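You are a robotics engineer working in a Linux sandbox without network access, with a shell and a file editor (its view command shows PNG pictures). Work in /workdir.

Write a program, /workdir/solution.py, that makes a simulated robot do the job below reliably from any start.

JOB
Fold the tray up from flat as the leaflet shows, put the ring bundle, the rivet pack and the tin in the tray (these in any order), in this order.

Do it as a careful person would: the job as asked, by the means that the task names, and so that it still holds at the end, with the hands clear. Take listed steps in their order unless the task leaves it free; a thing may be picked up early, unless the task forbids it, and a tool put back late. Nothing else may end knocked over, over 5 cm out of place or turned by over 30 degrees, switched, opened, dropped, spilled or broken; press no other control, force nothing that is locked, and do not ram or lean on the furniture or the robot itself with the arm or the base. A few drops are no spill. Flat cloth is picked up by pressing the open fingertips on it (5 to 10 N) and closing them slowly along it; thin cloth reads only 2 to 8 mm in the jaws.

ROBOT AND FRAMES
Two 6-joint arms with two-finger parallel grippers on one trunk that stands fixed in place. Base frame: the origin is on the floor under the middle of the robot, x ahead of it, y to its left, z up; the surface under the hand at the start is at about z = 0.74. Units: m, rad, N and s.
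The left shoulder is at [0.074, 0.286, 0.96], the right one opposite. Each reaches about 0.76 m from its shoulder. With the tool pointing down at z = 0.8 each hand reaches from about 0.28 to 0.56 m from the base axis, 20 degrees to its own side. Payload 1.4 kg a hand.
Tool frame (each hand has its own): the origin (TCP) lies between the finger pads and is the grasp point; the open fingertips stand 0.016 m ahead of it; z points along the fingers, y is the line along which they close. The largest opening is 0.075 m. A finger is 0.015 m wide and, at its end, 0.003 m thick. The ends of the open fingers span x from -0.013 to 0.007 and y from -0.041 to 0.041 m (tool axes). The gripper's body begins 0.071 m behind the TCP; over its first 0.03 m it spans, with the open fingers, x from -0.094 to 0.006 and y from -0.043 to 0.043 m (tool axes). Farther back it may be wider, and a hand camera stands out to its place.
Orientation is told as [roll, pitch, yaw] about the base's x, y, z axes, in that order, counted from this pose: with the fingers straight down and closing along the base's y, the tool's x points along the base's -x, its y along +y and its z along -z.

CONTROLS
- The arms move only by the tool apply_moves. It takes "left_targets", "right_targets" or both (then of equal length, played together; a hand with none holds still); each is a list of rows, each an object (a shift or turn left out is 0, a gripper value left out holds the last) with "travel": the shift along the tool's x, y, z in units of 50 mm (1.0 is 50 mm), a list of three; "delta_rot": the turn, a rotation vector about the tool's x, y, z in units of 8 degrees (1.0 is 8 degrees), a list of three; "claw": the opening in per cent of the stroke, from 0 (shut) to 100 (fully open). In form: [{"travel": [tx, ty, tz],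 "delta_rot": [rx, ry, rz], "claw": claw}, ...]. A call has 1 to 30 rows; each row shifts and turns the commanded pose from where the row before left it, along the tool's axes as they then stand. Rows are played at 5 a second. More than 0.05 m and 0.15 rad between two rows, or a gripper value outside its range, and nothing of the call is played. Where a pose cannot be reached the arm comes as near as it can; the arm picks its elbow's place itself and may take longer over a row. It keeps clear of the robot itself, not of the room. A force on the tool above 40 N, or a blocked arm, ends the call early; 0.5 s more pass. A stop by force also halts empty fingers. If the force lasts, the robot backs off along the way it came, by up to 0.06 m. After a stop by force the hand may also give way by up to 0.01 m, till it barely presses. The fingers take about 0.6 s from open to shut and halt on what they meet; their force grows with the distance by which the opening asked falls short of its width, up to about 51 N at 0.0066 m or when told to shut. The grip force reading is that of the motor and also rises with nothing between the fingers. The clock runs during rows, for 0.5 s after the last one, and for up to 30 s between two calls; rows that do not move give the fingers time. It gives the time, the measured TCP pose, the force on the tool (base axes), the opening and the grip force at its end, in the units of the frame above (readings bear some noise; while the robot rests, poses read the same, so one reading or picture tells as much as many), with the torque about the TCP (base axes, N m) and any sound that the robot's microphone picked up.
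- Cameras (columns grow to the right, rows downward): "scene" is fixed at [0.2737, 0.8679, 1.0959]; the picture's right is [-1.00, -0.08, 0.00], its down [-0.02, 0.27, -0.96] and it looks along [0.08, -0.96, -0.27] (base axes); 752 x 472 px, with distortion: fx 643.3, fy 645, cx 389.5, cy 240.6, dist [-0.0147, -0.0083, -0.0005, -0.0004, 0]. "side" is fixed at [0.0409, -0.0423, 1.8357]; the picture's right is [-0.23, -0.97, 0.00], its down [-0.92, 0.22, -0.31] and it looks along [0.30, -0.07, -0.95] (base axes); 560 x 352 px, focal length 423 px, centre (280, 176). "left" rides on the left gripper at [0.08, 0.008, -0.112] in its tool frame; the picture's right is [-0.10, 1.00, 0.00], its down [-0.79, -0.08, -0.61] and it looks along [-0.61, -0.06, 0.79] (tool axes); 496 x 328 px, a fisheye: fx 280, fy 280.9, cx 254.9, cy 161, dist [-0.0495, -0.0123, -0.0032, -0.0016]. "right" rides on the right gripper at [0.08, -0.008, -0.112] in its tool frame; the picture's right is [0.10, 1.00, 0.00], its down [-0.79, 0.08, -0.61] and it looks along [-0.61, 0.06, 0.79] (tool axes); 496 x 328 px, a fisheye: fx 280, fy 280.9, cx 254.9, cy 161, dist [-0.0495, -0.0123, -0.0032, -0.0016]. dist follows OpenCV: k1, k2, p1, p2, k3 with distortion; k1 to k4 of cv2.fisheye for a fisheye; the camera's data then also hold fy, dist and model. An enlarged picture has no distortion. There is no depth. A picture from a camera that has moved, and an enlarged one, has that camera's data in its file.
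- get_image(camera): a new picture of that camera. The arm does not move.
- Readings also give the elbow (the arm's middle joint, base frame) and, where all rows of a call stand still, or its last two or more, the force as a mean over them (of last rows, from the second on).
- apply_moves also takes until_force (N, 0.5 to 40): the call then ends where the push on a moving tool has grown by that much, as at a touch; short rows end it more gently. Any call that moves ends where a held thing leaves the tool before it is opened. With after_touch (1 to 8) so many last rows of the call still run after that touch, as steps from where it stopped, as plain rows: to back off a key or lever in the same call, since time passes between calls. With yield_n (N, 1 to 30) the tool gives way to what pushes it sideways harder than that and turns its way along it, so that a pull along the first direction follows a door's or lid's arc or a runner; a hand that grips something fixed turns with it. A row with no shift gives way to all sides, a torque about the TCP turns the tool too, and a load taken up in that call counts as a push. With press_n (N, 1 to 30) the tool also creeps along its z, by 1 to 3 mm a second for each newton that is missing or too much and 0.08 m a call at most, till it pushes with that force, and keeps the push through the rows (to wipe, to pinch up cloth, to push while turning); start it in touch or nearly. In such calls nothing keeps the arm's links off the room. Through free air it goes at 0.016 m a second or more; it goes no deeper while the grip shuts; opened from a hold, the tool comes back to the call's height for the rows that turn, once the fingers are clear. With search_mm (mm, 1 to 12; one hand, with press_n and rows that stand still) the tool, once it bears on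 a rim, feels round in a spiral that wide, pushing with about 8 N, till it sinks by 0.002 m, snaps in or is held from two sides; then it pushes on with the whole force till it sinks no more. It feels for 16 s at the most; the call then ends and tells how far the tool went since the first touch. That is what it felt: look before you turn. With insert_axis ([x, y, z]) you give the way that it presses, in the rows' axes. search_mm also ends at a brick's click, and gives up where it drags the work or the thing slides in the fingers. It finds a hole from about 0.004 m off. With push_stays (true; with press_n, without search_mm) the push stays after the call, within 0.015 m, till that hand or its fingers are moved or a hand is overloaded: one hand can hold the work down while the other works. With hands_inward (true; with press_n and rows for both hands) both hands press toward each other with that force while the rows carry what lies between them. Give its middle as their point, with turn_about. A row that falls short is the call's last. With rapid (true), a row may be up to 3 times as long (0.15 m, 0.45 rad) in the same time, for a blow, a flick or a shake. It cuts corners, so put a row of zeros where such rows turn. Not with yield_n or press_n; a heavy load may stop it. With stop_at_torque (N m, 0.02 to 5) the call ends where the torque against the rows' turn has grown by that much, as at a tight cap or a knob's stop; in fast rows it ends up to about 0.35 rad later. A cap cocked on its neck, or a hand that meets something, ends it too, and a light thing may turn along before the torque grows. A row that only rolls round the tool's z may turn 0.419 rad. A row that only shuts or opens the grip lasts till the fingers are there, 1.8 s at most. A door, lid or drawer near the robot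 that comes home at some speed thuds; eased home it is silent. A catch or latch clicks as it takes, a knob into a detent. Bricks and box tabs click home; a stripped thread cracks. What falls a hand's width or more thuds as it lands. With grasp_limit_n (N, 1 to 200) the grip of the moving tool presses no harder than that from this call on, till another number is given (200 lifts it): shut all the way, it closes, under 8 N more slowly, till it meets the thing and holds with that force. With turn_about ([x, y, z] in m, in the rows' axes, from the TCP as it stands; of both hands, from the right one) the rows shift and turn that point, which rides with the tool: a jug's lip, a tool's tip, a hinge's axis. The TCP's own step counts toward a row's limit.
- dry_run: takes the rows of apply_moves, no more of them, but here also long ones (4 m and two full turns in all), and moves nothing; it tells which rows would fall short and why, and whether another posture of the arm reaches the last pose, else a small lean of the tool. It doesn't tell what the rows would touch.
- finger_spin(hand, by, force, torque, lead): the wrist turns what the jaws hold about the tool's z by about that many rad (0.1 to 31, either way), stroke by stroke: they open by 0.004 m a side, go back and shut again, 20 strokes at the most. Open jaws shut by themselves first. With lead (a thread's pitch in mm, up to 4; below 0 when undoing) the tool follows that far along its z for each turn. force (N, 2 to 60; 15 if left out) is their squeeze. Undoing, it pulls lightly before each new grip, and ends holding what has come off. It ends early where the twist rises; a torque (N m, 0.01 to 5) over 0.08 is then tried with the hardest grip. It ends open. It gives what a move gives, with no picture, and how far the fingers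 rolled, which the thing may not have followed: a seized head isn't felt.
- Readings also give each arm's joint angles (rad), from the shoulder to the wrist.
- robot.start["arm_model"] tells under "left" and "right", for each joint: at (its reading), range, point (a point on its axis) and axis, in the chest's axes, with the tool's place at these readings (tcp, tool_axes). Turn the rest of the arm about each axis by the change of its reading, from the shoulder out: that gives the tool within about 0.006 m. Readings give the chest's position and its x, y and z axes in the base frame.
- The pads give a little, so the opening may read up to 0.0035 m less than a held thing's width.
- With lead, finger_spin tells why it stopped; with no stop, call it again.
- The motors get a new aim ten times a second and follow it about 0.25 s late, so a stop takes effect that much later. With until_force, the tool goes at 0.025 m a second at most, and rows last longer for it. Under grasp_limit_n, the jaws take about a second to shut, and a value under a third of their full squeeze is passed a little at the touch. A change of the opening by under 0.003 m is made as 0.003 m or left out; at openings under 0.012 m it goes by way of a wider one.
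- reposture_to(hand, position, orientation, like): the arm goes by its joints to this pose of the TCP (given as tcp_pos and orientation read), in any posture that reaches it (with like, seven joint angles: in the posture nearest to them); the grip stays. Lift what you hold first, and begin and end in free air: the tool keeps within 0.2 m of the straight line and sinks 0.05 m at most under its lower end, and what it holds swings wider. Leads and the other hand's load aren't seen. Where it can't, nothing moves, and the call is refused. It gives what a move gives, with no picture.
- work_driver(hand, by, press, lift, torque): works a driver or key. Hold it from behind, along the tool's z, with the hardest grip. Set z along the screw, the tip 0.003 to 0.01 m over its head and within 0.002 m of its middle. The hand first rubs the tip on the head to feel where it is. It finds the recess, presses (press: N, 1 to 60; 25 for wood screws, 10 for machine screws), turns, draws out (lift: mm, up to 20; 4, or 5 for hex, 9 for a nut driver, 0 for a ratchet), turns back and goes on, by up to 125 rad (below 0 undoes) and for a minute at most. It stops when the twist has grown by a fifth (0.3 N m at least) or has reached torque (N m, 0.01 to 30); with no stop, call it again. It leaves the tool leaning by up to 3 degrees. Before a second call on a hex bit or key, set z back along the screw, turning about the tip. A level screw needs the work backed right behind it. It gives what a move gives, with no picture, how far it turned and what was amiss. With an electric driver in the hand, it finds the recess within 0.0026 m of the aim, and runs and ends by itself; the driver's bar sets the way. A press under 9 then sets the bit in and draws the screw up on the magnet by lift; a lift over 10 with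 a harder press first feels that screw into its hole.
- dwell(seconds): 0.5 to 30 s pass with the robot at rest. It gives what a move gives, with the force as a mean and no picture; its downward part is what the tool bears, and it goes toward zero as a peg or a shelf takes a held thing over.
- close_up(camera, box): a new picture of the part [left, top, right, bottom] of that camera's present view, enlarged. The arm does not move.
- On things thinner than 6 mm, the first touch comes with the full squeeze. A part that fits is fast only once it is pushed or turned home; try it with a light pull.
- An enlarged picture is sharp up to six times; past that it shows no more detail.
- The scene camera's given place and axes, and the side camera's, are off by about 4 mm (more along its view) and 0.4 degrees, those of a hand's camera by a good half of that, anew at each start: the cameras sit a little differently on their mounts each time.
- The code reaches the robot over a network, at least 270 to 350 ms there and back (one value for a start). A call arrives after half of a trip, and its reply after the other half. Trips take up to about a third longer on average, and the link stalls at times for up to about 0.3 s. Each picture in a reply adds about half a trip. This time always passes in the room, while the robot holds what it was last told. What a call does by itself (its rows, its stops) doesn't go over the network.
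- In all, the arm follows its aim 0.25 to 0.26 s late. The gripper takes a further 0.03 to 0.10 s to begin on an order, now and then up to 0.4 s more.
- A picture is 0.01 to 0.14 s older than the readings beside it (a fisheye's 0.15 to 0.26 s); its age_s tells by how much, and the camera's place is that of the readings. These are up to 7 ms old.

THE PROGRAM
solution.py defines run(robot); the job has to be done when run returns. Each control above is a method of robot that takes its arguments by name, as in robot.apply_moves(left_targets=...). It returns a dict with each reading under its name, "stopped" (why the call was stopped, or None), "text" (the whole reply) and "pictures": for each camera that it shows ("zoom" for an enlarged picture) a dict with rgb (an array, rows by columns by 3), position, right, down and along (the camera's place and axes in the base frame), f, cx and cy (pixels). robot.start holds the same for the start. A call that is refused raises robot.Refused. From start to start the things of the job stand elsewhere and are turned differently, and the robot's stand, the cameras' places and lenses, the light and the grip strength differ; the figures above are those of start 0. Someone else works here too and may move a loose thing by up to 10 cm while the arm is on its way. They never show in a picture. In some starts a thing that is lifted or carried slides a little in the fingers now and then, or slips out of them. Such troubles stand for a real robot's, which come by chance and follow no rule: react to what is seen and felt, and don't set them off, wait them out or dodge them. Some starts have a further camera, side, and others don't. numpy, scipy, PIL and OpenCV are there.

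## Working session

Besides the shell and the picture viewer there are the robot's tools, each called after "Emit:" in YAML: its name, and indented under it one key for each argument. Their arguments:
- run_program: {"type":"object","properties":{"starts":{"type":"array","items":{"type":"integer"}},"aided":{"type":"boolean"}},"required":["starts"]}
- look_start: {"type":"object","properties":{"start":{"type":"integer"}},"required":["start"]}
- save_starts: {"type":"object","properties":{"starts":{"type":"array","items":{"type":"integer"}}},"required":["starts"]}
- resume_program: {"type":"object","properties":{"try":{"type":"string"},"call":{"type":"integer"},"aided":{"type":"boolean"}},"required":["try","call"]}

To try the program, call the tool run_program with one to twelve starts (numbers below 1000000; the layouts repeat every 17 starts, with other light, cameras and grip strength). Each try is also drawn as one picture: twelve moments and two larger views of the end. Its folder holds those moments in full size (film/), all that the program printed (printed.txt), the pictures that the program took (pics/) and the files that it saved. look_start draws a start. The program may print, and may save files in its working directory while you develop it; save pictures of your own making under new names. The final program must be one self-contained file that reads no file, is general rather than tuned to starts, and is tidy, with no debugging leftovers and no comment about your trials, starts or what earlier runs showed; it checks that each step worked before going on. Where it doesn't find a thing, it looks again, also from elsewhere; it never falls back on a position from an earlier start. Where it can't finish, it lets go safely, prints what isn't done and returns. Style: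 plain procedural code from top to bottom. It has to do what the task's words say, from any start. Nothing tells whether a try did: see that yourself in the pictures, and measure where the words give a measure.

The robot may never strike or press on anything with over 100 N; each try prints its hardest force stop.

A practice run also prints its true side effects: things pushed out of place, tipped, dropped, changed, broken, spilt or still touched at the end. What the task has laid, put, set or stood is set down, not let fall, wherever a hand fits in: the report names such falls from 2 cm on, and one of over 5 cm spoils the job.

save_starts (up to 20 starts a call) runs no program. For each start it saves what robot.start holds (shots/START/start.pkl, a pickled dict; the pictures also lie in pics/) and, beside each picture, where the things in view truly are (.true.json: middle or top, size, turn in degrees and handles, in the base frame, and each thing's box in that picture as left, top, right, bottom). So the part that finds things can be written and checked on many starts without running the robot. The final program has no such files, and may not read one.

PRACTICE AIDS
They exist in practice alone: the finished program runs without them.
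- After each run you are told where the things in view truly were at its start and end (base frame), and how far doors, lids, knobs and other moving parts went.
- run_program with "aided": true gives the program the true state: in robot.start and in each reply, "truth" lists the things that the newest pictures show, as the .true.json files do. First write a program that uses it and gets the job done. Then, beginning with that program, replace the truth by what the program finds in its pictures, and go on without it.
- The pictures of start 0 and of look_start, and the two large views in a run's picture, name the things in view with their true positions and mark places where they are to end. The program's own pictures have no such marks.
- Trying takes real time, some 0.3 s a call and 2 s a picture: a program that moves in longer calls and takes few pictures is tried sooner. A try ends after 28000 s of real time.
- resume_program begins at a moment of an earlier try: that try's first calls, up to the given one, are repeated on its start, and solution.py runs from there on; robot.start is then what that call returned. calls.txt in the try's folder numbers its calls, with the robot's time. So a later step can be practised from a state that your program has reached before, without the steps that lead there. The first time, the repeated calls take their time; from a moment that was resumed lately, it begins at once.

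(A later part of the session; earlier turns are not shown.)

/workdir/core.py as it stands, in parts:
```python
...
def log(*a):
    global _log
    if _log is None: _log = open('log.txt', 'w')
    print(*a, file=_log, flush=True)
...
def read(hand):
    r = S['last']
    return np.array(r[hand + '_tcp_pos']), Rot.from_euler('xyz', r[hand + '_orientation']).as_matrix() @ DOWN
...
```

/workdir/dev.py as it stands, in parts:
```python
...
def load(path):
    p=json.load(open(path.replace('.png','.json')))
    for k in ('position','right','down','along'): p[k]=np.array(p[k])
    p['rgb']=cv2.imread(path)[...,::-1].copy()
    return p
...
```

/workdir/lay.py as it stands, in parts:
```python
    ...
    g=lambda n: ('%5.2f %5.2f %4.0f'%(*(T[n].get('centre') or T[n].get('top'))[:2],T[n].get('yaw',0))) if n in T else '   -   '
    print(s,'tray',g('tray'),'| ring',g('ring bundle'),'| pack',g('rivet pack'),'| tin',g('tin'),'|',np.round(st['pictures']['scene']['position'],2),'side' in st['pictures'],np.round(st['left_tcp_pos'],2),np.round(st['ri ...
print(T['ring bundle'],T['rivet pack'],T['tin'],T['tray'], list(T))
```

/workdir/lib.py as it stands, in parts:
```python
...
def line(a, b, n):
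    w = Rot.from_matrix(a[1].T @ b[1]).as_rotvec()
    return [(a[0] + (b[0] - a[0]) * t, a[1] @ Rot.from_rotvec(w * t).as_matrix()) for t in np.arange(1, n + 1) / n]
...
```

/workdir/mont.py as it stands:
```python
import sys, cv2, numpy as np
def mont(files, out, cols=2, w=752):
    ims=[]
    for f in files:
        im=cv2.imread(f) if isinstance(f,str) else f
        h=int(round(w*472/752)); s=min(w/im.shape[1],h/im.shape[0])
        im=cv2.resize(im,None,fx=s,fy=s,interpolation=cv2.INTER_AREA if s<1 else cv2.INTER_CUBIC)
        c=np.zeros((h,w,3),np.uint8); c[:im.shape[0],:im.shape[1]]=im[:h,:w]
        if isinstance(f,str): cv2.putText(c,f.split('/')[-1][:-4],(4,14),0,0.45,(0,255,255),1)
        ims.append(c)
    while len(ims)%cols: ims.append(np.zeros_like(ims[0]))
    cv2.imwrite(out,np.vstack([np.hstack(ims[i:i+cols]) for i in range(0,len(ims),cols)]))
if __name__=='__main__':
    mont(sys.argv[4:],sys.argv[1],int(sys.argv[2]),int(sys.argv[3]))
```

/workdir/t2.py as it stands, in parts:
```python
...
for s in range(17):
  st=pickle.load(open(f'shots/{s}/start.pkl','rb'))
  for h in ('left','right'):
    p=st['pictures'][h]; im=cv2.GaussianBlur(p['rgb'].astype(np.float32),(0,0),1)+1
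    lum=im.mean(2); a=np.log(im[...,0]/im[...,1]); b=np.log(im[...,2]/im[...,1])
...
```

View /workdir/pics/m.png

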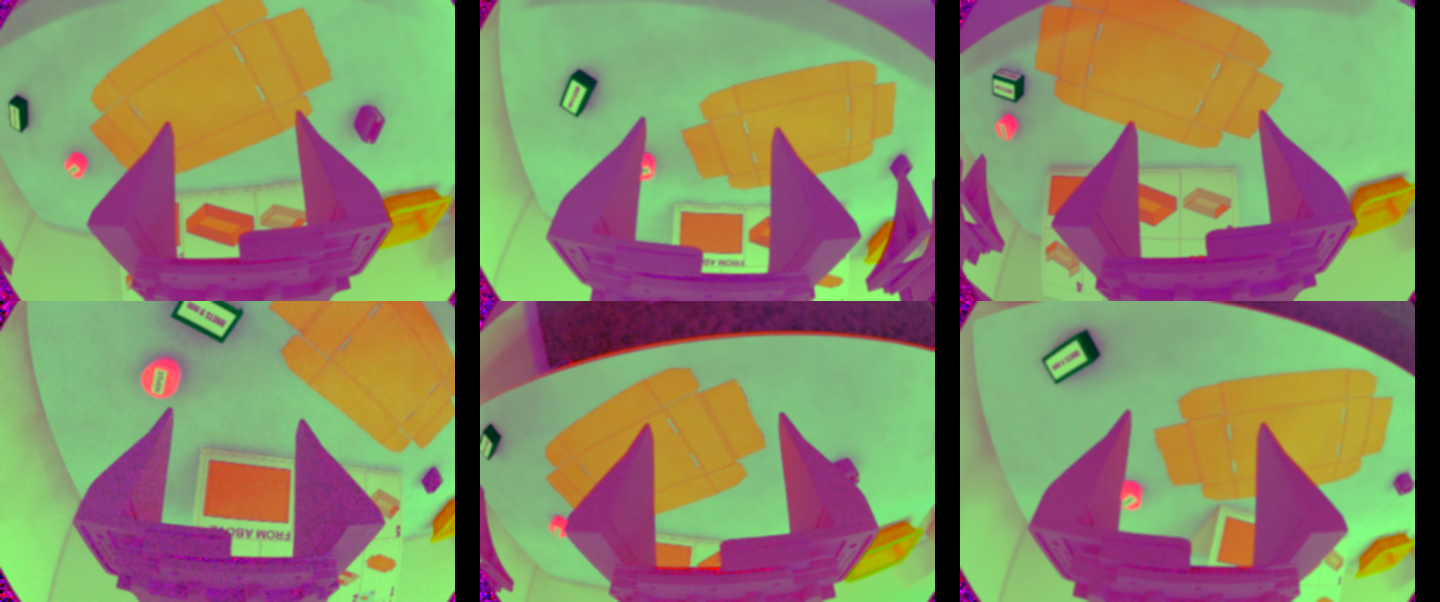

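```bash
cd /workdir; mkdir -p src; cat > src/a_motion.py <<'E'
"""Fold a roll-end card tray up from its flat blank, then put the ring bundle, the rivet pack and the tin in it.

Lengths are in metres and angles in degrees, but for joint angles. The tray's frame has its origin on the table under
the middle of the tray's floor, x across the long walls, y toward the ends and z up. A long wall is named by the sign
of its x (NEAR or FAR), an end by the hand on its side. All seeing is done with the two hand cameras.
"""
import re
from itertools import product
from types import SimpleNamespace

import cv2
import numpy as np
from scipy.spatial.transform import Rotation

X, Y, Z = np.eye(3)
TABLE = 0.74
WORLD = (TABLE * Z, np.eye(3))
HANDS = ('left', 'right')
SIDE = {'left': 1, 'right': -1}
OTHER = {'left': 'right', 'right': 'left'}
NEAR, FAR = -1, 1

DOWN = np.diag([-1.0, 1.0, -1.0])
TIP = np.array([0, 0, 0.016])
WRIST = np.array([-0.044, 0, -0.166])
OPEN = 0.075
JOINT_LOW = np.array([-2.583, -1.536, 0.35, -1.536, 0.035, -2.059])
JOINT_HIGH = np.array([3.019, 2.059, 3.054, 1.536, 3.107, 2.059])
JOINT_STIFFNESS = np.array([80.0, 80, 80, 11, 11, 10])
# How far an arm may be off its readings: six joint offsets, five sags under gravity, its camera's shift and turn.
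ARM_SPREAD = np.r_[np.radians([3, 3, 3, 3, 3, 3, 0.7, 0.7, 1.5, 1.5, 0.7]), [0.002] * 3, np.radians([0.25] * 3)]

S = SimpleNamespace()


class Snag(Exception):
    """A step went wrong and may be tried again."""


# ---------------------------------------------------------------- arm geometry

def turn(axis, degrees):
    return Rotation.from_rotvec(axis * np.radians(degrees)).as_matrix()


def twist(a, b):
    """Rotation vector from axes a to axes b, in a."""
    return Rotation.from_matrix(a.T @ b).as_rotvec()


def between(a, b, share):
    return a[0] + (b[0] - a[0]) * share, a[1] @ Rotation.from_rotvec(twist(a[1], b[1]) * share).as_matrix()


def downward(yaw=0, lean=0, side=0):
    """Tool axes: fingers down, leaning toward the camera by lean and along the jaws by side, then turned by yaw."""
    return turn(Z, yaw) @ turn(X, side) @ turn(Y, -lean) @ DOWN


def across(hand, lean=0, tilt=0):
    """Jaws across the long walls, the hand leaning toward its own end and tilted toward -x."""
    return turn(Y, -tilt) @ downward(-90 * SIDE[hand], lean)


def along(hand, lean=0):
    """Jaws across the end walls, the hand leaning toward its own end."""
    return downward(side=-SIDE[hand] * lean)


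def arm_base(hand):
    return S.chest + [0.06, 0.3 * SIDE[hand], 0]


def joints_for(hand, pose):
    position, axes = pose
    mirror = -SIDE[hand]
    wrist = position + axes @ WRIST - arm_base(hand)
    azimuth = np.arctan2(wrist[1], wrist[0])
    outward, sideways = np.array([[np.cos(azimuth), np.sin(azimuth), 0], [-np.sin(azimuth), np.cos(azimuth), 0]])
    swing = np.arcsin(np.clip(axes[:, 2] @ sideways, -1, 1))
    pitch = np.arctan2(axes[:, 2] @ outward, axes[2, 2]) % (2 * np.pi)
    r, z = wrist @ outward - 0.02 - 0.074 * np.sin(pitch), wrist[2] - 0.074 * np.cos(pitch)
    bend = np.arccos(np.clip((r * r + z * z - 0.264 ** 2 - 0.2522 ** 2) / (2 * 0.264 * 0.2522), -1, 1))
    shoulder = np.arctan2(r, z) - np.arctan2(0.2522 * np.sin(bend), 0.264 + 0.2522 * np.cos(bend))
    unrolled = (np.cos(pitch) * outward - np.sin(pitch) * Z) @ axes
    roll = np.arctan2(-unrolled[1], unrolled[0])
    return np.array([azimuth * mirror, shoulder, bend + 0.24, pitch - shoulder - bend - 0.24,
                     np.pi / 2 - swing * mirror, roll * mirror])


def pose_for(hand, q):
    mirror = -SIDE[hand]
    azimuth, pitch, swing, roll = q[0] * mirror, q[1] + q[2] + q[3], (np.pi / 2 - q[4]) * mirror, q[5] * mirror
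    outward, sideways = np.array([[np.cos(azimuth), np.sin(azimuth), 0], [-np.sin(azimuth), np.cos(azimuth), 0]])
    slopes = np.array([q[1], q[1] + q[2] - 0.24, pitch, pitch + np.pi / 2])
    upper, fore, link, x = np.outer(np.sin(slopes), outward) + np.outer(np.cos(slopes), Z)
    y, z = np.cos(swing) * sideways - np.sin(swing) * link, np.cos(swing) * link + np.sin(swing) * sideways
    axes = np.array([np.cos(roll) * x + np.sin(roll) * y, np.cos(roll) * y - np.sin(roll) * x, z]).T
    return arm_base(hand) + 0.02 * outward + 0.264 * upper + 0.2522 * fore + 0.074 * link - axes @ WRIST, axes


def joint_errors(q, arm):
    """True less read joint angles: an offset each, and a sag that grows with gravity's lever on the joint."""
    pitch = q[1] + q[2] + q[3]
    wrist = np.sin(pitch) * (0.55 + 0.45 * np.sin(q[4]))
    elbow = 0.25 * wrist + np.sin(q[1] + q[2] - 0.24)
    roll = np.sin(pitch) * np.sin(q[5]) + np.cos(pitch) * np.cos(q[4]) * np.cos(q[5])
    return arm[:6] + np.r_[0, arm[6:11] * [0.6 * elbow + np.sin(q[1]), elbow, wrist, np.cos(pitch) * np.cos(q[4]), roll]]


def reading(hand):
    axes = Rotation.from_euler('xyz', S.reply[hand + '_orientation']).as_matrix() @ DOWN
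    return np.array(S.reply[hand + '_tcp_pos']), axes


def opening(hand):
    return S.reply[hand + '_grip_width']


def true_pose(hand):
    q = joints_for(hand, reading(hand))
    position, axes = pose_for(hand, q + joint_errors(q, S.arm[hand]))
    return position + S.tip_rise[hand] * Z, axes


def tray_frame():
    return np.array([S.tray['x'], S.tray['y'], TABLE]), turn(Z, S.tray['yaw'])


def where(hand, point=TIP, frame=None):
    """Where a point of the tool is, in the tray's frame unless another is given."""
    origin, frame_axes = frame or tray_frame()
    position, axes = true_pose(hand)
    return (position + axes @ point - origin) @ frame_axes


def aim_joints(hand, place, axes, point=TIP, frame=None):
    origin, frame_axes = frame or tray_frame()
    axes = frame_axes @ axes
    q = joints_for(hand, (origin + frame_axes @ place - axes @ point - S.tip_rise[hand] * Z, axes))
    return q - joint_errors(q, S.arm[hand])


def reaches(hand, place, axes, frame=None):
    q = aim_joints(hand, place, axes, TIP, frame)
    return min((q - JOINT_LOW).min(), (JOINT_HIGH - q).min()) > 0.07


def aim(hand, place, axes, point=TIP, press=0, push=0, frame=None):
    """The command that brings a point of the tool to a place and makes the soft joints press down and push there."""
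    q = aim_joints(hand, place, axes, point, frame)
    force = (frame or tray_frame())[1] @ (push - press * Z)
    if force.any():
        work = [(p + a @ point) @ force for p, a in (pose_for(hand, q + 1e-5 * e) for e in np.eye(7, 6))]
        q = q + (np.array(work[:6]) - work[6]) / 1e-5 / JOINT_STIFFNESS
    return pose_for(hand, q)


# ---------------------------------------------------------------- moving

def note(reply):
    """Keep a reply's readings and count the clicks heard."""
    S.reply = {**S.reply, **reply}
    S.clicks += str(reply.get('heard')).count('click')
    return reply


def play(paths, jaws, **options):
    """Play equally long lists of poses and openings. Returns how many of them were played and why no more."""
    count = len(next(iter(paths.values())))
    for first in range(0, count, 30):
        targets = {}
        for hand, path in paths.items():
            rows = targets[hand + '_targets'] = []
            for index, pose in enumerate(path[first:first + 30], first):
                position, axes = S.command[hand]
                rows.append({'travel': ((pose[0] - position) @ axes / 0.05).tolist(),
                             'delta_rot': (np.degrees(twist(axes, pose[1])) / 8).tolist()})
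                if hand in jaws:
                    rows[-1]['claw'] = float(np.clip(jaws[hand][index] / OPEN * 100, 0, 100))
                S.command[hand] = pose
        reply = note(S.robot.apply_moves(**targets, **options))
        trouble = reply['stopped'] or ('out of reach' if 'out of reach' in reply['text'] else '')
        if trouble:
            for hand in HANDS if 'blocked' in trouble else paths:
                S.command[hand] = reading(hand)
                S.adrift.add(hand)
            row = re.search(r'row (\d+)', trouble)
            return first + (int(row[1]) if row else 1), trouble
    return count, ''


def rows_between(starts, ends, step):
    need = max(max(np.linalg.norm(ends[hand][0] - starts[hand][0]) / step,
                   np.linalg.norm(twist(starts[hand][1], ends[hand][1])) / min(0.12, 6 * step)) for hand in ends)
    count = max(int(np.ceil(need - 1e-6)), 1)
    return {hand: [between(starts[hand], ends[hand], (i + 1) / count) for i in range(count)] for hand in ends}


def move(goals, jaws=None, step=0.03, still=0, carrying=False, **options):
    """Move hands in straight lines through their lists of commands. An opening may be a pair, from and to."""
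    paths, last = {hand: [] for hand in goals}, S.command
    for index in range(max(map(len, goals.values()))):
        ends = {hand: goal[min(index, len(goal) - 1)] for hand, goal in goals.items()}
        for hand, rows in rows_between(last, ends, step).items():
            paths[hand] += rows
        last = ends
    moving = len(next(iter(paths.values())))
    paths = {hand: path + [last[hand]] * still for hand, path in paths.items()}
    jaws = {hand: np.interp(range(moving + still), [0, max(moving, 1)], np.broadcast_to(width, 2))
            for hand, width in (jaws or {}).items()}
    for _ in range(3):
        played, trouble = play(paths, jaws, **options)
        if not trouble:
            return
        if carrying or not ('left the tool' in trouble or 'blocked' in trouble):
            break
        played = min(played, len(next(iter(paths.values()))) - 1)
        lead = rows_between(S.command, {hand: path[played] for hand, path in paths.items()}, 0.02)
        paths = {hand: lead[hand] + path[played + 1:] for hand, path in paths.items()}
        jaws = {hand: np.r_[[width[played]] * len(lead[hand]), width[played + 1:]] for hand, width in jaws.items()}
    raise Snag(trouble)


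def go(hand, goals, jaws=None, **options):
    move({hand: goals}, None if jaws is None else {hand: jaws}, **options)


def settle(goals):
    """In free air, take up what the hands have fallen short of their commands."""
    for attempt in range(4):
        gaps = {hand: np.linalg.norm(reading(hand)[0] - goal[0]) + 0.15 * np.linalg.norm(twist(reading(hand)[1], goal[1]))
                for hand, goal in goals.items()}
        off = [hand for hand in goals if gaps[hand] > (0.004 if hand in S.adrift else 0.007)]
        S.adrift -= set(goals)
        if not off or attempt and max(gaps.values()) < 0.009:
            return
        S.command.update({hand: reading(hand) for hand in off})
        move({hand: [goals[hand]] for hand in off}, step=0.02, still=1)
    raise Snag('a hand does not get to its place')


def travel(goals, jaws=None):
    """Move hands through free air by their joints, never sagging under the straight line."""
    paths = {}
    for hand, goal in goals.items():
        start = S.command[hand]
        q_start, q_goal = joints_for(hand, start), joints_for(hand, goal)
        paths[hand] = []
        for share in np.linspace(0, 1, 41):
            position, axes = pose_for(hand, q_start + (q_goal - q_start) * share)
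            position[2] = max(position[2], start[0][2] + (goal[0][2] - start[0][2]) * share - 0.01)
            paths[hand].append((position, axes))
    length = max(sum(max(np.linalg.norm(b[0] - a[0]) / 0.03, np.linalg.norm(twist(a[1], b[1])) / 0.11)
                     for a, b in zip(path, path[1:])) for path in paths.values())
    picks = np.linspace(0, 40, min(int(length) + 2, 41)).round().astype(int)[1:]
    move({hand: [path[i] for i in picks] for hand, path in paths.items()}, jaws, step=0.04, still=1)
    settle(goals)


def park(hands=HANDS):
    """Bring hands over their ends of the tray, from where their cameras see it."""
    travel({hand: aim(hand, [0, SIDE[hand] * 0.19, 0.14], across(hand, 5)) for hand in hands}, dict.fromkeys(hands, 0))


def back_off():
    """Let go of everything and draw the hands up out of the work."""
    S.holding = None
    for hand in HANDS:
        S.command[hand] = position, axes = reading(hand)
        S.adrift.add(hand)
        low = TABLE + 0.11 - position[2]
        if low > 0:
            width = min(opening(hand) + 0.03, OPEN)
            go(hand, [], width, still=4)
            drawn = position - axes[:, 2] * min(low, 0.06)
            go(hand, [(drawn, axes), (np.r_[drawn[:2], TABLE + 0.11], axes)], width, step=0.015)


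def touch_off(hand, point, height):
    """Correct a hand's height from a fingertip that is known to press on something this high."""
    S.tip_rise[hand] += np.clip(0.6 * (height - where(hand, point)[2]), -0.004, 0.004)

E
cat > src/b_vision.py <<'E'

# ---------------------------------------------------------------- pictures

def prism(outline, low, high):
    return np.vstack([np.c_[outline, np.full(len(outline), z)] for z in np.linspace(low, high, 4)])


def gripper_parts(width):
    """Convex parts of a gripper, as points in its tool frame."""
    finger = np.array([(x, width / 2 + y, z) for xs, ys, z in (((-0.008, 0.008), (-0.001, 0.004), 0.017),
                                                               ((-0.045, 0.009), (-0.001, 0.012), -0.022),
                                                               ((-0.085, 0.012), (-0.001, 0.03), -0.06))
                       for x in xs for y in ys])
    body = np.array(list(product((-0.095, 0.012), np.linspace(-0.055, 0.055, 5), (-0.058, -0.2))))
    return [finger, finger * [1, -1, 1], body]


def to_pixels(view, points):
    """Pixels of points given in the camera's axes."""
    radius = np.hypot(points[:, 0], points[:, 1]) + 1e-9
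    angle = np.arctan2(radius, points[:, 2])
    angle = angle * np.polyval(view.lens, np.minimum(angle, 1.2) ** 2)
    return points[:, :2] * (angle / radius)[:, None] * view.focal + view.middle


def camera_pose(view, arm=None):
    arm = S.arm[view.hand] if arm is None else arm
    position, axes = pose_for(view.hand, view.joints + joint_errors(view.joints, arm))
    return position + axes @ (view.mount[0] + arm[11:14]), axes @ cv2.Rodrigues(arm[14:17])[0] @ view.mount[1]


def project(view, points, camera=None):
    origin, axes = camera or camera_pose(view)
    return to_pixels(view, (points - origin) @ axes)


def on_level(view, pixel, height):
    """The point at a height above the table that a pixel shows, or None."""
    offset = (pixel - view.middle) / view.focal
    radius = np.linalg.norm(offset) + 1e-9
    angles = np.linspace(0, 1.2, 50)
    angle = np.interp(radius, angles * np.polyval(view.lens, angles ** 2), angles)
    origin, axes = camera_pose(view)
    ray = axes @ np.r_[offset / radius * np.sin(angle), np.cos(angle)]
    return origin + ray * (TABLE + height - origin[2]) / ray[2] if ray[2] < -0.2 else None


def sample(image, pixels):
    """An image's values at pixels, zero outside of it."""
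    grid = pixels.reshape(len(pixels), -1, 2).astype(np.float32)
    return cv2.remap(image, grid[..., 0], grid[..., 1], cv2.INTER_LINEAR).reshape(pixels.shape[:-1])


def silhouette(size, pixels, splits=None):
    """Mask of the polygons into which the pixels split, or else of their convex hull."""
    mask = np.zeros(size, np.uint8)
    pixels = np.round(pixels * 8).astype(np.int32)
    for polygon in [cv2.convexHull(pixels)] if splits is None else np.split(pixels, splits):
        cv2.fillPoly(mask, [polygon], 1, shift=3)
    return mask


def read_view(hand, picture):
    """A picture with its camera, its colours as they differ from the table's, and what the grippers leave in view."""
    position, axes = reading(hand)
    view = SimpleNamespace(
        hand=hand, joints=joints_for(hand, (position, axes)), lens=np.r_[np.array(picture['dist'])[::-1], 1],
        focal=np.array([picture['f'], picture['fy']]), middle=np.array([picture['cx'], picture['cy']]),
        mount=((picture['position'] - position) @ axes,
               axes.T @ np.column_stack([picture['right'], picture['down'], picture['along']])))
    image = cv2.GaussianBlur(picture['rgb'].astype(np.float32), (0, 0), 0.9) + 2
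    light, red, blue = image.mean(2), np.log(image[..., 0] / image[..., 1]), np.log(image[..., 2] / image[..., 1])
    bright = light > 0.6 * np.percentile(light, 90)
    coolest = bright & (red - blue <= np.percentile((red - blue)[bright], 20))
    S.casts[hand].append((np.median(red[coolest]), np.median(blue[coolest])))
    cast = np.median(S.casts[hand], axis=0).astype(np.float32)
    view.red, view.blue, view.light = red - cast[0], blue - cast[1], light / np.float32(np.percentile(light[coolest], 70))

    hidden = np.zeros(light.shape, np.uint8)
    for part in gripper_parts(opening(hand)):
        hidden |= silhouette(light.shape, to_pixels(view, (part - view.mount[0]) @ view.mount[1]))
    position, axes = true_pose(OTHER[hand])
    origin, camera_axes = camera_pose(view)
    for part in gripper_parts(opening(OTHER[hand])):
        points = (position + part @ axes.T - origin) @ camera_axes
        if points[:, 2].max() > 0.05:
            hidden |= silhouette(light.shape, to_pixels(view, points[points[:, 2] > 0]))
    rows, columns = np.indices(light.shape)
    hidden |= np.hypot(columns - light.shape[1] / 2, rows - light.shape[0] / 2) > 0.54 * light.shape[1]
    view.seen = cv2.dilate(hidden, np.ones((9, 9), np.uint8)) == 0

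    warmth = (0.2 * view.red - 0.28 * view.blue) / 0.118
    brown = (np.abs(0.28 * view.red + 0.2 * view.blue) < 0.06) & (warmth < 2.2)
    known = view.seen & brown & (view.light > np.where(warmth > 0.5, 0.14, 0.38))
    view.card = (np.clip(3 * (warmth - 0.5), -1, 1) * known).astype(np.float32)
    return view


def snap(hands=HANDS):
    return [read_view(hand, note(S.robot.get_image(camera=hand))['pictures'][hand]) for hand in hands]


def table_grid():
    """Points on the table a centimetre apart, rows along x and columns along y."""
    return np.stack(np.meshgrid(np.linspace(0.1, 0.75, 66), np.linspace(-0.6, 0.6, 121), TABLE, indexing='ij'), -1)[:, :, 0]


def from_above(views, images):
    """The mean of the views' images over the table grid, and where any of them sees it."""
    grid = table_grid()
    total, count = np.zeros((2,) + grid.shape[:2])
    for view, image in zip(views, images):
        pixels = project(view, grid.reshape(-1, 3)).reshape(grid.shape[:2] + (2,))
        total += sample((image * view.seen).astype(np.float32), pixels)
        count += sample(view.seen.astype(np.float32), pixels)
    return total / np.maximum(count, 0.5), count > 0.5


# ---------------------------------------------------------------- fitting outlines to pictures
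# A score image is +1 where a pixel looks like the thing sought, -1 where it doesn't and 0 where that isn't known.

def edge_offsets(score, pixels, splits, reach):
    """For the model's points on its outline: index, outward normal, offset to the edge seen, and the share that fits."""
    soft = cv2.GaussianBlur(silhouette(score.shape, pixels, splits).astype(np.float32), (0, 0), 1.5)
    slope = np.column_stack([sample(soft, pixels - e) - sample(soft, pixels + e) for e in np.eye(2)])
    steep = np.linalg.norm(slope, axis=1)
    inside = (pixels > 3).all(1) & (pixels < np.array(score.shape[::-1]) - 4).all(1)
    index = np.flatnonzero(inside & (steep > 0.3) & (np.abs(sample(soft, pixels) - 0.6) < 0.2))
    if not len(index):
        return index, np.zeros((0, 2)), np.zeros(0), np.zeros(0, bool)
    normals = slope[index] / steep[index, None]
    steps = np.arange(-reach - 2, reach + 3)
    profile = sample(score, pixels[index, None] + normals[:, None] * steps[:, None])
    last = np.clip(profile.cumsum(1).argmax(1), 1, len(steps) - 3)
    before, inner, outer, after = (profile[np.arange(len(index)), last + k] for k in (-1, 0, 1, 2))
    found = (before > 0.3) & (inner > 0) & (outer <= 0) & (after < -0.3)
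    offsets = steps[last] + inner / np.maximum(inner - outer, 1e-6)
    within, without = profile[:, reach - 1], profile[:, reach + 5]
    fits = ((within > 0) & (without < 0))[np.minimum(np.abs(within), np.abs(without)) > 0.3]
    return index[found], normals[found], offsets[found], fits


def fit(scores, model, splits, start, prior, spread, reaches):
    """Adjust the values of which model() makes pixels for each score image, till the outlines lie on the edges.

    Returns the values and, for each image, which of the outline's visible points fit.
    """
    values = np.array(start, float)
    for reach in reaches:
        pixels = model(values)
        nudged = [model(values + nudge) for nudge in np.diag(spread * 1e-3)]
        matrix, vector = np.eye(len(values)), (prior - values) / spread
        for number, score in enumerate(scores):
            index, normals, offsets, _ = edge_offsets(score, pixels[number], splits, reach)
            slopes = np.array([((other[number] - pixels[number])[index] * normals).sum(1) for other in nudged]) * 1e3
            noise = max(reach / 3, 1.2)
            weights = 0.3 / (noise ** 2 + offsets ** 2)
            matrix += slopes * weights @ slopes.T
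            vector += slopes @ (weights * offsets)
        values += np.linalg.solve(matrix, vector) * spread
    return values, [edge_offsets(score, pixels, splits, 3)[3] for score, pixels in zip(scores, model(values))]


def cover(scores, pixels, splits):
    """By how many pixels the score images speak for a silhouette."""
    return sum(float(score[silhouette(score.shape, these, splits) > 0].sum()) for score, these in zip(scores, pixels))


# ---------------------------------------------------------------- the tray's shape and place

CREASE, EDGE, END, EAR_HINGE, HEIGHT = 0.066, 0.1185, 0.1005, 0.0985, 0.053


def dotted(*corners):
    """Points about a centimetre apart round a polygon whose corners are given in millimetres."""
    corners = np.array(corners) / 1000
    counts = np.ceil(np.linalg.norm(np.roll(corners, -1, 0) - corners, axis=1) / 0.011).astype(int)
    return np.vstack([np.linspace(a, b, count, endpoint=False) for a, b, count in zip(corners, np.roll(corners, -1, 0), counts)])


FLOOR_PANEL = dotted((-66, -100.5), (66, -100.5), (66, 100.5), (-66, 100.5))
WALL_PANEL = dotted((0, -99.5), (52.5, -99.5), (52.5, 99.5), (0, 99.5))
EAR_PANEL = dotted((0, 2), (57, 2), (60.8, 6), (60.8, 35), (36.5, 48.5), (0, 51))
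END_PANELS = {'outer': (0.0525, dotted((0, -64), (52.5, -64), (52.5, 64), (0, 64))),
              'top': (0.005, dotted((0, -64), (5, -64), (5, 64), (0, 64))),
              'inner': (0.049, dotted((0, -64), (49, -61), (49, -48), (51, -46), (51, -24), (49, -22),
                                      (49, 22), (51, 24), (51, 46), (49, 48), (49, 61), (0, 64)))}
PLACE = ['x', 'y', 'yaw']
WALLS = [('wall', wall) for wall in (NEAR, FAR)]
EARS = [('ear', wall, end) for wall in (NEAR, FAR) for end in HANDS]
FLAPS = [(panel, end) for end in HANDS for panel in END_PANELS]
FLAT = dict.fromkeys(WALLS + EARS + FLAPS, 0.0)


def tray_panels(tray):
    """The outlines of the tray's panels in its own frame, given its hinges' angles."""
    panels = [FLOOR_PANEL @ [X, Y]]
    for wall in (NEAR, FAR):
        angle = np.radians(tray['wall', wall])
        up, inward = np.cos(angle) * wall * X + np.sin(angle) * Z, np.cos(angle) * Z - np.sin(angle) * wall * X
        panels.append(wall * CREASE * X + WALL_PANEL @ [up, Y])
        for end in HANDS:
            angle = np.radians(tray['ear', wall, end])
            out = np.cos(angle) * SIDE[end] * Y + np.sin(angle) * inward
            panels.append(wall * CREASE * X + SIDE[end] * EAR_HINGE * Y + EAR_PANEL @ [out, up])
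    for end in HANDS:
        hinge, angle = SIDE[end] * END * Y, 0
        for name, (length, outline) in END_PANELS.items():
            angle += np.radians(tray[name, end])
            out = np.cos(angle) * SIDE[end] * Y + np.sin(angle) * Z
            panels.append(hinge + outline @ [out, X])
            hinge = hinge + length * out
    return panels


TRAY_SPLITS = np.cumsum([len(panel) for panel in tray_panels(FLAT)])[:-1]
BLANK = np.vstack(tray_panels(FLAT))


def laid(points, x, y, yaw):
    """Points of a thing that stands on the table at this place."""
    cos, sin = np.cos(np.radians(yaw)), np.sin(np.radians(yaw))
    return points @ [[cos, sin, 0], [-sin, cos, 0], Z] + [x, y, TABLE + 0.001]


def tray_place():
    return np.array([S.tray[key] for key in PLACE])


def find_blank(views):
    """The rough place of the flat blank."""
    card = from_above(views, [view.card for view in views])[0].astype(np.float32)
    best = []
    for yaw in range(-90, 90, 5):
        template = silhouette((51, 51), laid(BLANK, 0, 0, yaw)[:, 1::-1] * 100 + 25, TRAY_SPLITS).astype(np.float32)
        match = cv2.filter2D(card, -1, template / template.sum(), borderType=cv2.BORDER_CONSTANT)
        best.append((match.max(), *table_grid().reshape(-1, 3)[match.argmax(), :2], yaw))
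    if max(best)[0] < 0.25:
        raise Snag('the blank is not in sight')
    return np.array(max(best)[1:])


def calibrate(views):
    """Fit the arms' errors and the flat blank's place to these views of it and to all earlier ones."""
    rounds = S.rounds + [(views, find_blank(views))]
    size = len(ARM_SPREAD)

    def model(values):
        arms = dict(zip(HANDS, values[:2 * size].reshape(2, -1)))
        blanks = [laid(BLANK, *place) for place in values[2 * size:].reshape(-1, 3)]
        return [project(view, blank, camera_pose(view, arms[view.hand]))
                for (these, _), blank in zip(rounds, blanks) for view in these]

    places = np.concatenate([place for _, place in rounds])
    values, fits = fit([view.card for these, _ in rounds for view in these], model, TRAY_SPLITS,
                       np.r_[S.arm['left'], S.arm['right'], places], np.r_[np.zeros(2 * size), places],
                       np.r_[ARM_SPREAD, ARM_SPREAD, [0.1, 0.1, 30] * len(rounds)],
                       (20, 10, 5, 4) if S.rounds else (48, 36, 24, 14, 8, 5, 4))
    shares = [these.mean() for these in fits[-len(views):] if len(these) > 15]
    if len(shares) < len(views) / 2 or min(shares) < 0.5:
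        raise Snag('the views of the blank do not agree')
    S.arm = dict(zip(HANDS, values[:2 * size].reshape(2, -1)))
    S.rounds = [(these, place) for (these, _), place in zip(rounds, values[2 * size:].reshape(-1, 3))]
    S.tray.update(zip(PLACE, values[-3:]))


def fit_tray(views, moved):
    """The tray as these views show it, with the hinges that were moved sought over all their range, and its fit."""
    scores, cameras = [view.card for view in views], [camera_pose(view) for view in views]

    def pixels(tray):
        points = laid(np.vstack(tray_panels(tray)), tray['x'], tray['y'], tray['yaw'])
        return [project(view, points, camera) for view, camera in zip(views, cameras)]

    def refine(tray, keys, reaches):
        spread = np.array([0.03, 0.03, 15] + [20 if key in moved else 3 for key in keys[3:]])
        start = np.array([tray[key] for key in keys])
        values, fits = fit(scores, lambda values: pixels({**tray, **dict(zip(keys, values))}), TRAY_SPLITS,
                           start, start, spread, reaches)
        return {**tray, **dict(zip(keys, values))}, np.concatenate(fits)

    tray, _ = refine(S.tray, PLACE, (40, 24, 12))
    for key in moved:
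        angles = np.r_[S.tray[key], 0:110:12]
        merits = [cover(scores, pixels({**tray, key: angle}), TRAY_SPLITS) - abs(angle - S.tray[key]) for angle in angles]
        tray[key] = angles[np.argmax(merits)]
    return refine(tray, PLACE + WALLS + [key for key in EARS + FLAPS if key in moved or key[0] != 'inner'], (12, 7, 4, 4))


def look(hands=HANDS, moved=()):
    """Find the tray's place and hinge angles anew from where the hands are."""
    views = snap(hands)
    tray, fits = fit_tray(views, moved)
    if len(fits) < 25 or fits.mean() < 0.6:
        points, scores = np.vstack(tray_panels(S.tray)), [view.card for view in views]
        places = tray_place() + list(product(np.linspace(-0.12, 0.12, 9), np.linspace(-0.12, 0.12, 9), (-24, -12, 0, 12, 24)))
        merits = [cover(scores, [project(view, laid(points, *place)) for view in views], TRAY_SPLITS) for place in places]
        S.tray.update(zip(PLACE, places[np.argmax(merits)]))
        tray, fits = fit_tray(views, [key for key in FLAT if key[0] != 'inner'])
    if len(fits) < 25 or fits.mean() < 0.5:
        raise Snag('the tray is not seen clearly')
    S.tray = tray


# ---------------------------------------------------------------- the three things

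# Length, width, height and corner radius of each thing, as it stands and as it would lie if it had tipped over.
SHAPES = {'ring bundle': [(0.054, 0.035, 0.042, 0.012), (0.054, 0.042, 0.035, 0.004)],
          'rivet pack': [(0.07, 0.045, 0.032, 0.001), (0.07, 0.032, 0.045, 0.001)],
          'tin': [(0.049, 0.049, 0.032, 0.0245), (0.049, 0.032, 0.049, 0.001)]}


def body_points(shape):
    length, width, height, radius = shape
    angles = np.radians([quarter + part for quarter in range(0, 360, 90) for part in (1, 30, 60, 89)])
    ways = np.column_stack([np.cos(angles), np.sin(angles)])
    outline = np.sign(ways) * [length / 2 - radius, width / 2 - radius] + ways * radius
    return prism(np.vstack([outline, (outline + np.roll(outline, 1, 0))[::4] / 2]), 0, height)


def gap_to(thing, points):
    """Horizontal distance of points from a thing's footprint, negative within it."""
    length, width, _, radius = thing.shape
    local = (np.asarray(points)[..., :2] - thing.place[:2]) @ turn(Z, thing.place[2])[:2, :2]
    beyond = np.abs(local) - [length / 2 - radius, width / 2 - radius]
    return np.linalg.norm(np.maximum(beyond, 0), axis=-1) + np.minimum(beyond.max(-1), 0) - radius


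def thing_score(view, name):
    """Score image of a thing by its colour, labels and ties filled in, and the middles of its patches."""
    if name == 'ring bundle':
        colour = (view.light < 0.3) & (np.abs(view.red) < 0.25) & (view.red - view.blue < 0.25)
    elif name == 'rivet pack':
        colour = (view.red < -0.2) & (view.blue < -0.1) & (view.light > 0.1)
    else:
        colour = (view.red > 0.5) & (view.blue > -0.3) & (view.light > 0.1)
    colour = cv2.morphologyEx((colour & view.seen).astype(np.uint8), cv2.MORPH_CLOSE, np.ones((7, 7), np.uint8))
    colour = cv2.morphologyEx(colour, cv2.MORPH_OPEN, np.ones((2, 2), np.uint8), anchor=(0, 0))
    middles = []
    for contour in cv2.findContours(colour, cv2.RETR_EXTERNAL, cv2.CHAIN_APPROX_SIMPLE)[0]:
        hull = cv2.convexHull(contour)
        if 80 < cv2.contourArea(hull) < 30000:
            cv2.fillPoly(colour, [hull], 1)
            middles.append((hull.min(0) + hull.max(0))[0] / 2)
    return (cv2.GaussianBlur(colour.astype(np.float32), (0, 0), 0.8) * 2 - 1) * view.seen, middles


def likeness(scores, pixels):
    """Near 1 where the patches fill the silhouettes and end at them."""
    agreeing = area = 0
    for score, these in zip(scores, pixels):
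        inner = silhouette(score.shape, these) > 0
        outer = silhouette(score.shape, these.mean(0) + 1.4 * (these - these.mean(0))) > 0
        agreeing += (score[inner] > 0).sum() - (score[outer & ~inner] > 0).sum()
        area += (score[inner] != 0).sum() + 0.15 * (cv2.contourArea(cv2.convexHull(these.astype(np.float32))) * inner.any())
    return 1.15 * agreeing / max(area, 200)


def spot(name, views):
    """The thing's place and shape as these views show it, or None."""
    scores, middles = zip(*[thing_score(view, name) for view in views])
    cameras = [camera_pose(view) for view in views]

    def pixels(shape, place):
        points = laid(body_points(shape), *place)
        return [project(view, points, camera) for view, camera in zip(views, cameras)]

    def merit(shape, place):
        return likeness(scores, pixels(shape, place))

    upright = SHAPES[name][0]
    places = [on_level(view, middle, upright[2] / 2) for view, these in zip(views, middles) for middle in these]
    places = [np.r_[place[:2], 45] for place in places if place is not None and 0.15 < place[0] < 0.8 and abs(place[1]) < 0.62]
    if not places:
        return None
    rough, results = max(places, key=lambda place: merit(upright, place)), []
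    for shape in SHAPES[name]:
        place = rough
        for reaches in ((14, 8), (8, 5, 4)):
            place = max((np.r_[place[:2], yaw] for yaw in range(0, 180, 20)), key=lambda place: merit(shape, place))
            place, _ = fit(scores, lambda values: pixels(shape, values), None, place, place, np.array([0.03, 0.03, 40]), reaches)
        results.append(SimpleNamespace(place=place, shape=shape, merit=merit(shape, place) - 0.04 * (shape != upright)))
    best = max(results, key=lambda result: result.merit)
    return best if best.merit > 0.4 else None

E
cat > t3.py <<'E'
import pickle,json,time,sys
exec(open('src/a_motion.py').read()+open('src/b_vision.py').read())
from mont import mont
np.set_printoptions(precision=3,suppress=True,linewidth=200)
def init(r):
    S.reply=r; S.chest=np.array([0,0,.96]); S.arm={h:np.zeros(17) for h in HANDS}; S.tip_rise=dict.fromkeys(HANDS,0); S.casts={h:[] for h in HANDS}; S.rounds=[]; S.tray=dict(FLAT,x=0,y=0,yaw=0)
def overlay(v,rgb,pts=None):
    im=rgb[...,::-1].copy(); im[~v.seen]=im[~v.seen]//2+np.array([100,0,0],np.uint8); im[v.seen&(v.card==0)]//=2
    if pts is not None:
        for p in np.split(project(v,pts),TRAY_SPLITS): cv2.polylines(im,[np.round(p*8).astype(np.int32)],True,(0,0,255),1,cv2.LINE_AA,3)
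    return im
if __name__=='__main__':
  ims=[]
  for s in range(17):
    st=pickle.load(open(f'shots/{s}/start.pkl','rb')); init(st)
    T={t['name']:t for c in ('scene','left','right') for t in json.load(open(f'shots/{s}/pics/000_{c}.true.json'))}
    t0=time.time(); V=[read_view(h,st['pictures'][h]) for h in HANDS]; t1=time.time()
    tr=np.r_[T['tray']['centre'][:2],T['tray']['yaw']%180-90]
    try: calibrate(V); e=(tray_place()-tr)*[1000,1000,1]
    except Snag as x: e=x
    t2=time.time(); o=''
    for n in SHAPES:
        b=spot(n,V)
        o+=' | %s '%n[:3]+('none' if b is None else '%4.0f %4.0f %4.0f m%.2f s%d'%(*(b.place[:2]-T[n]['centre'][:2])*1000,(b.place[2]-T[n]['yaw']+90)%180-90,b.merit,SHAPES[n].index(b.shape)))
    print(s,np.round(e,1) if not isinstance(e,Snag) else e,o,'%.2f %.2f %.2f'%(t1-t0,t2-t1,time.time()-t2))
    if s in (0,4,7,8,12,14): ims+=[overlay(v,st['pictures'][v.hand]['rgb'],laid(BLANK,*tray_place())) for v in V]
  mont(ims,'pics/m.png',4,480)
E
python3 t3.py
```

```text
Traceback (most recent call last):
  File "/workdir/t3.py", line 16, in <module>
    T={t['name']:t for c in ('scene','left','right') for t in json.load(open(f'shots/{s}/pics/000_{c}.true.json'))}
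       ~^^^^^^^^
TypeError: string indices must be integers, not 'str'
```

View /workdir/pics/m.png

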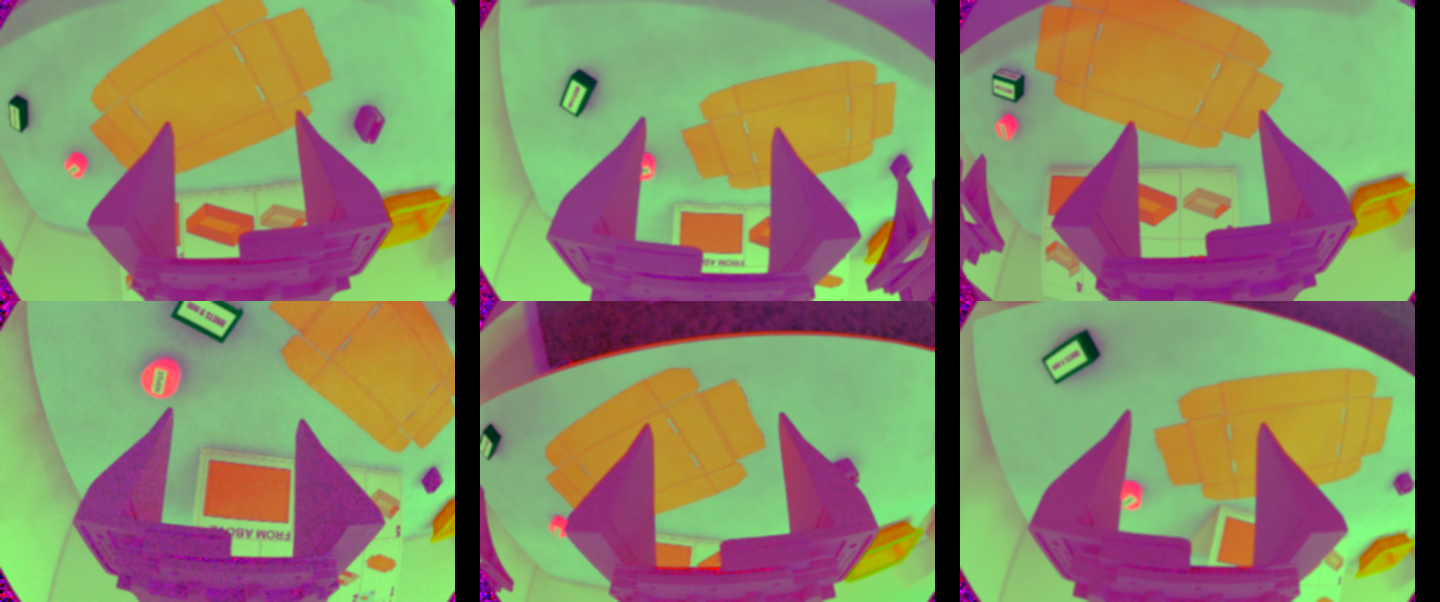

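```bash
cd /workdir; sed -i "s#json.load(open(f'shots/{s}/pics/000_{c}.true.json'))#json.load(open(f'shots/{s}/pics/000_{c}.true.json'))['things']#" t3.py; python3 t3.py
```

```text
0 [ 9.9 -1.4 -1.6]  | rin   23   -4    8 m0.75 s0 | riv    6  -20    3 m0.48 s0 | tin   -5   -2  -31 m0.69 s0 0.14 0.53 0.44
1 [12.  -0.8 -3.9]  | rin   33   -2   15 m0.71 s0 | riv  -17    0   -6 m0.81 s0 | tin   -9  -12   32 m0.62 s0 0.11 0.40 0.32
2 [11.7 -6.7 -1.5]  | rin   12  -24   51 m0.60 s0 | riv    0  -11   11 m0.74 s0 | tin none 0.03 0.40 0.22
3 [-4.2  0.3  1. ]  | rin   -7   -0  -14 m0.51 s0 | riv    1  -12   16 m0.43 s0 | tin   -2   -2  -44 m0.80 s0 0.04 0.39 0.38
4 [-5.9  6.2  1.6]  | rin   -8   12   23 m0.59 s0 | riv   -5    4    0 m0.87 s0 | tin   -3    8   66 m0.76 s0 0.04 0.41 0.36
5 [12.3 -3.8 -1.4]  | rin   16  -19   36 m0.60 s0 | riv    6   -6   -1 m0.86 s0 | tin    7   -9  -75 m0.80 s0 0.04 0.38 0.31
6 [ 0.8 -3.1 -0.4]  | rin    1   -8  -13 m0.66 s0 | riv    1   -7   -2 m0.80 s0 | tin    5  -12   40 m0.77 s0 0.04 0.39 0.32
7 [ 4.8 -6.5 -0.4]  | rin  -57 -311    1 m0.56 s0 | riv none | tin    4  -11  -64 m0.76 s0 0.04 0.38 0.32
8 [-2.1  4.6  0.2]  | rin   -2   11  -23 m0.50 s0 | riv   -1   -0   -1 m0.87 s0 | tin none 0.04 0.38 0.21
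9 [ 7.1 -3.7 -2.8]  | rin   10  -10   47 m0.73 s0 | riv    2  -14  -16 m0.65 s0 | tin   -4   -5   73 m0.76 s0 0.04 0.38 0.30
10 [ 7.4 -4.3 -1.7]  | rin   18   -5   16 m0.69 s0 | riv    1  -10   -1 m0.54 s0 | tin   -2   -5  -87 m0.77 s0 0.03 0.40 0.32
11 [3.4 6.  2.7]  | rin   -7   10   77 m0.54 s0 | riv   24    3   27 m0.44 s0 | tin   11    3   72 m0.80 s0 0.03 0.38 0.32
12 [-4.  -7.1  0.2]  | rin   -8   -9    7 m0.72 s0 | riv   -3   -9    1 m0.88 s0 | tin   -1   -5  -47 m0.67 s0 0.03 0.37 0.30
13 [25.2  3.7  2. ]  | rin   11    1  -19 m0.65 s0 | riv none | tin   34   -5   43 m0.75 s0 0.03 0.38 0.33
14 [ 4.9 -6.3 -0.6]  | rin    9   -6    5 m0.66 s0 | riv none | tin   -1   -5    3 m0.80 s0 0.04 0.39 0.31
15 [2.9 9.9 1. ]  | rin    3    8   20 m0.71 s0 | riv    7   10    6 m0.74 s0 | tin    4    7  -85 m0.80 s0 0.05 0.38 0.32
16 [-3.5 -6.9  1.7]  | rin    0   10  -29 m0.49 s0 | riv none | tin    4   -7   78 m0.71 s0 0.03 0.38 0.31
```

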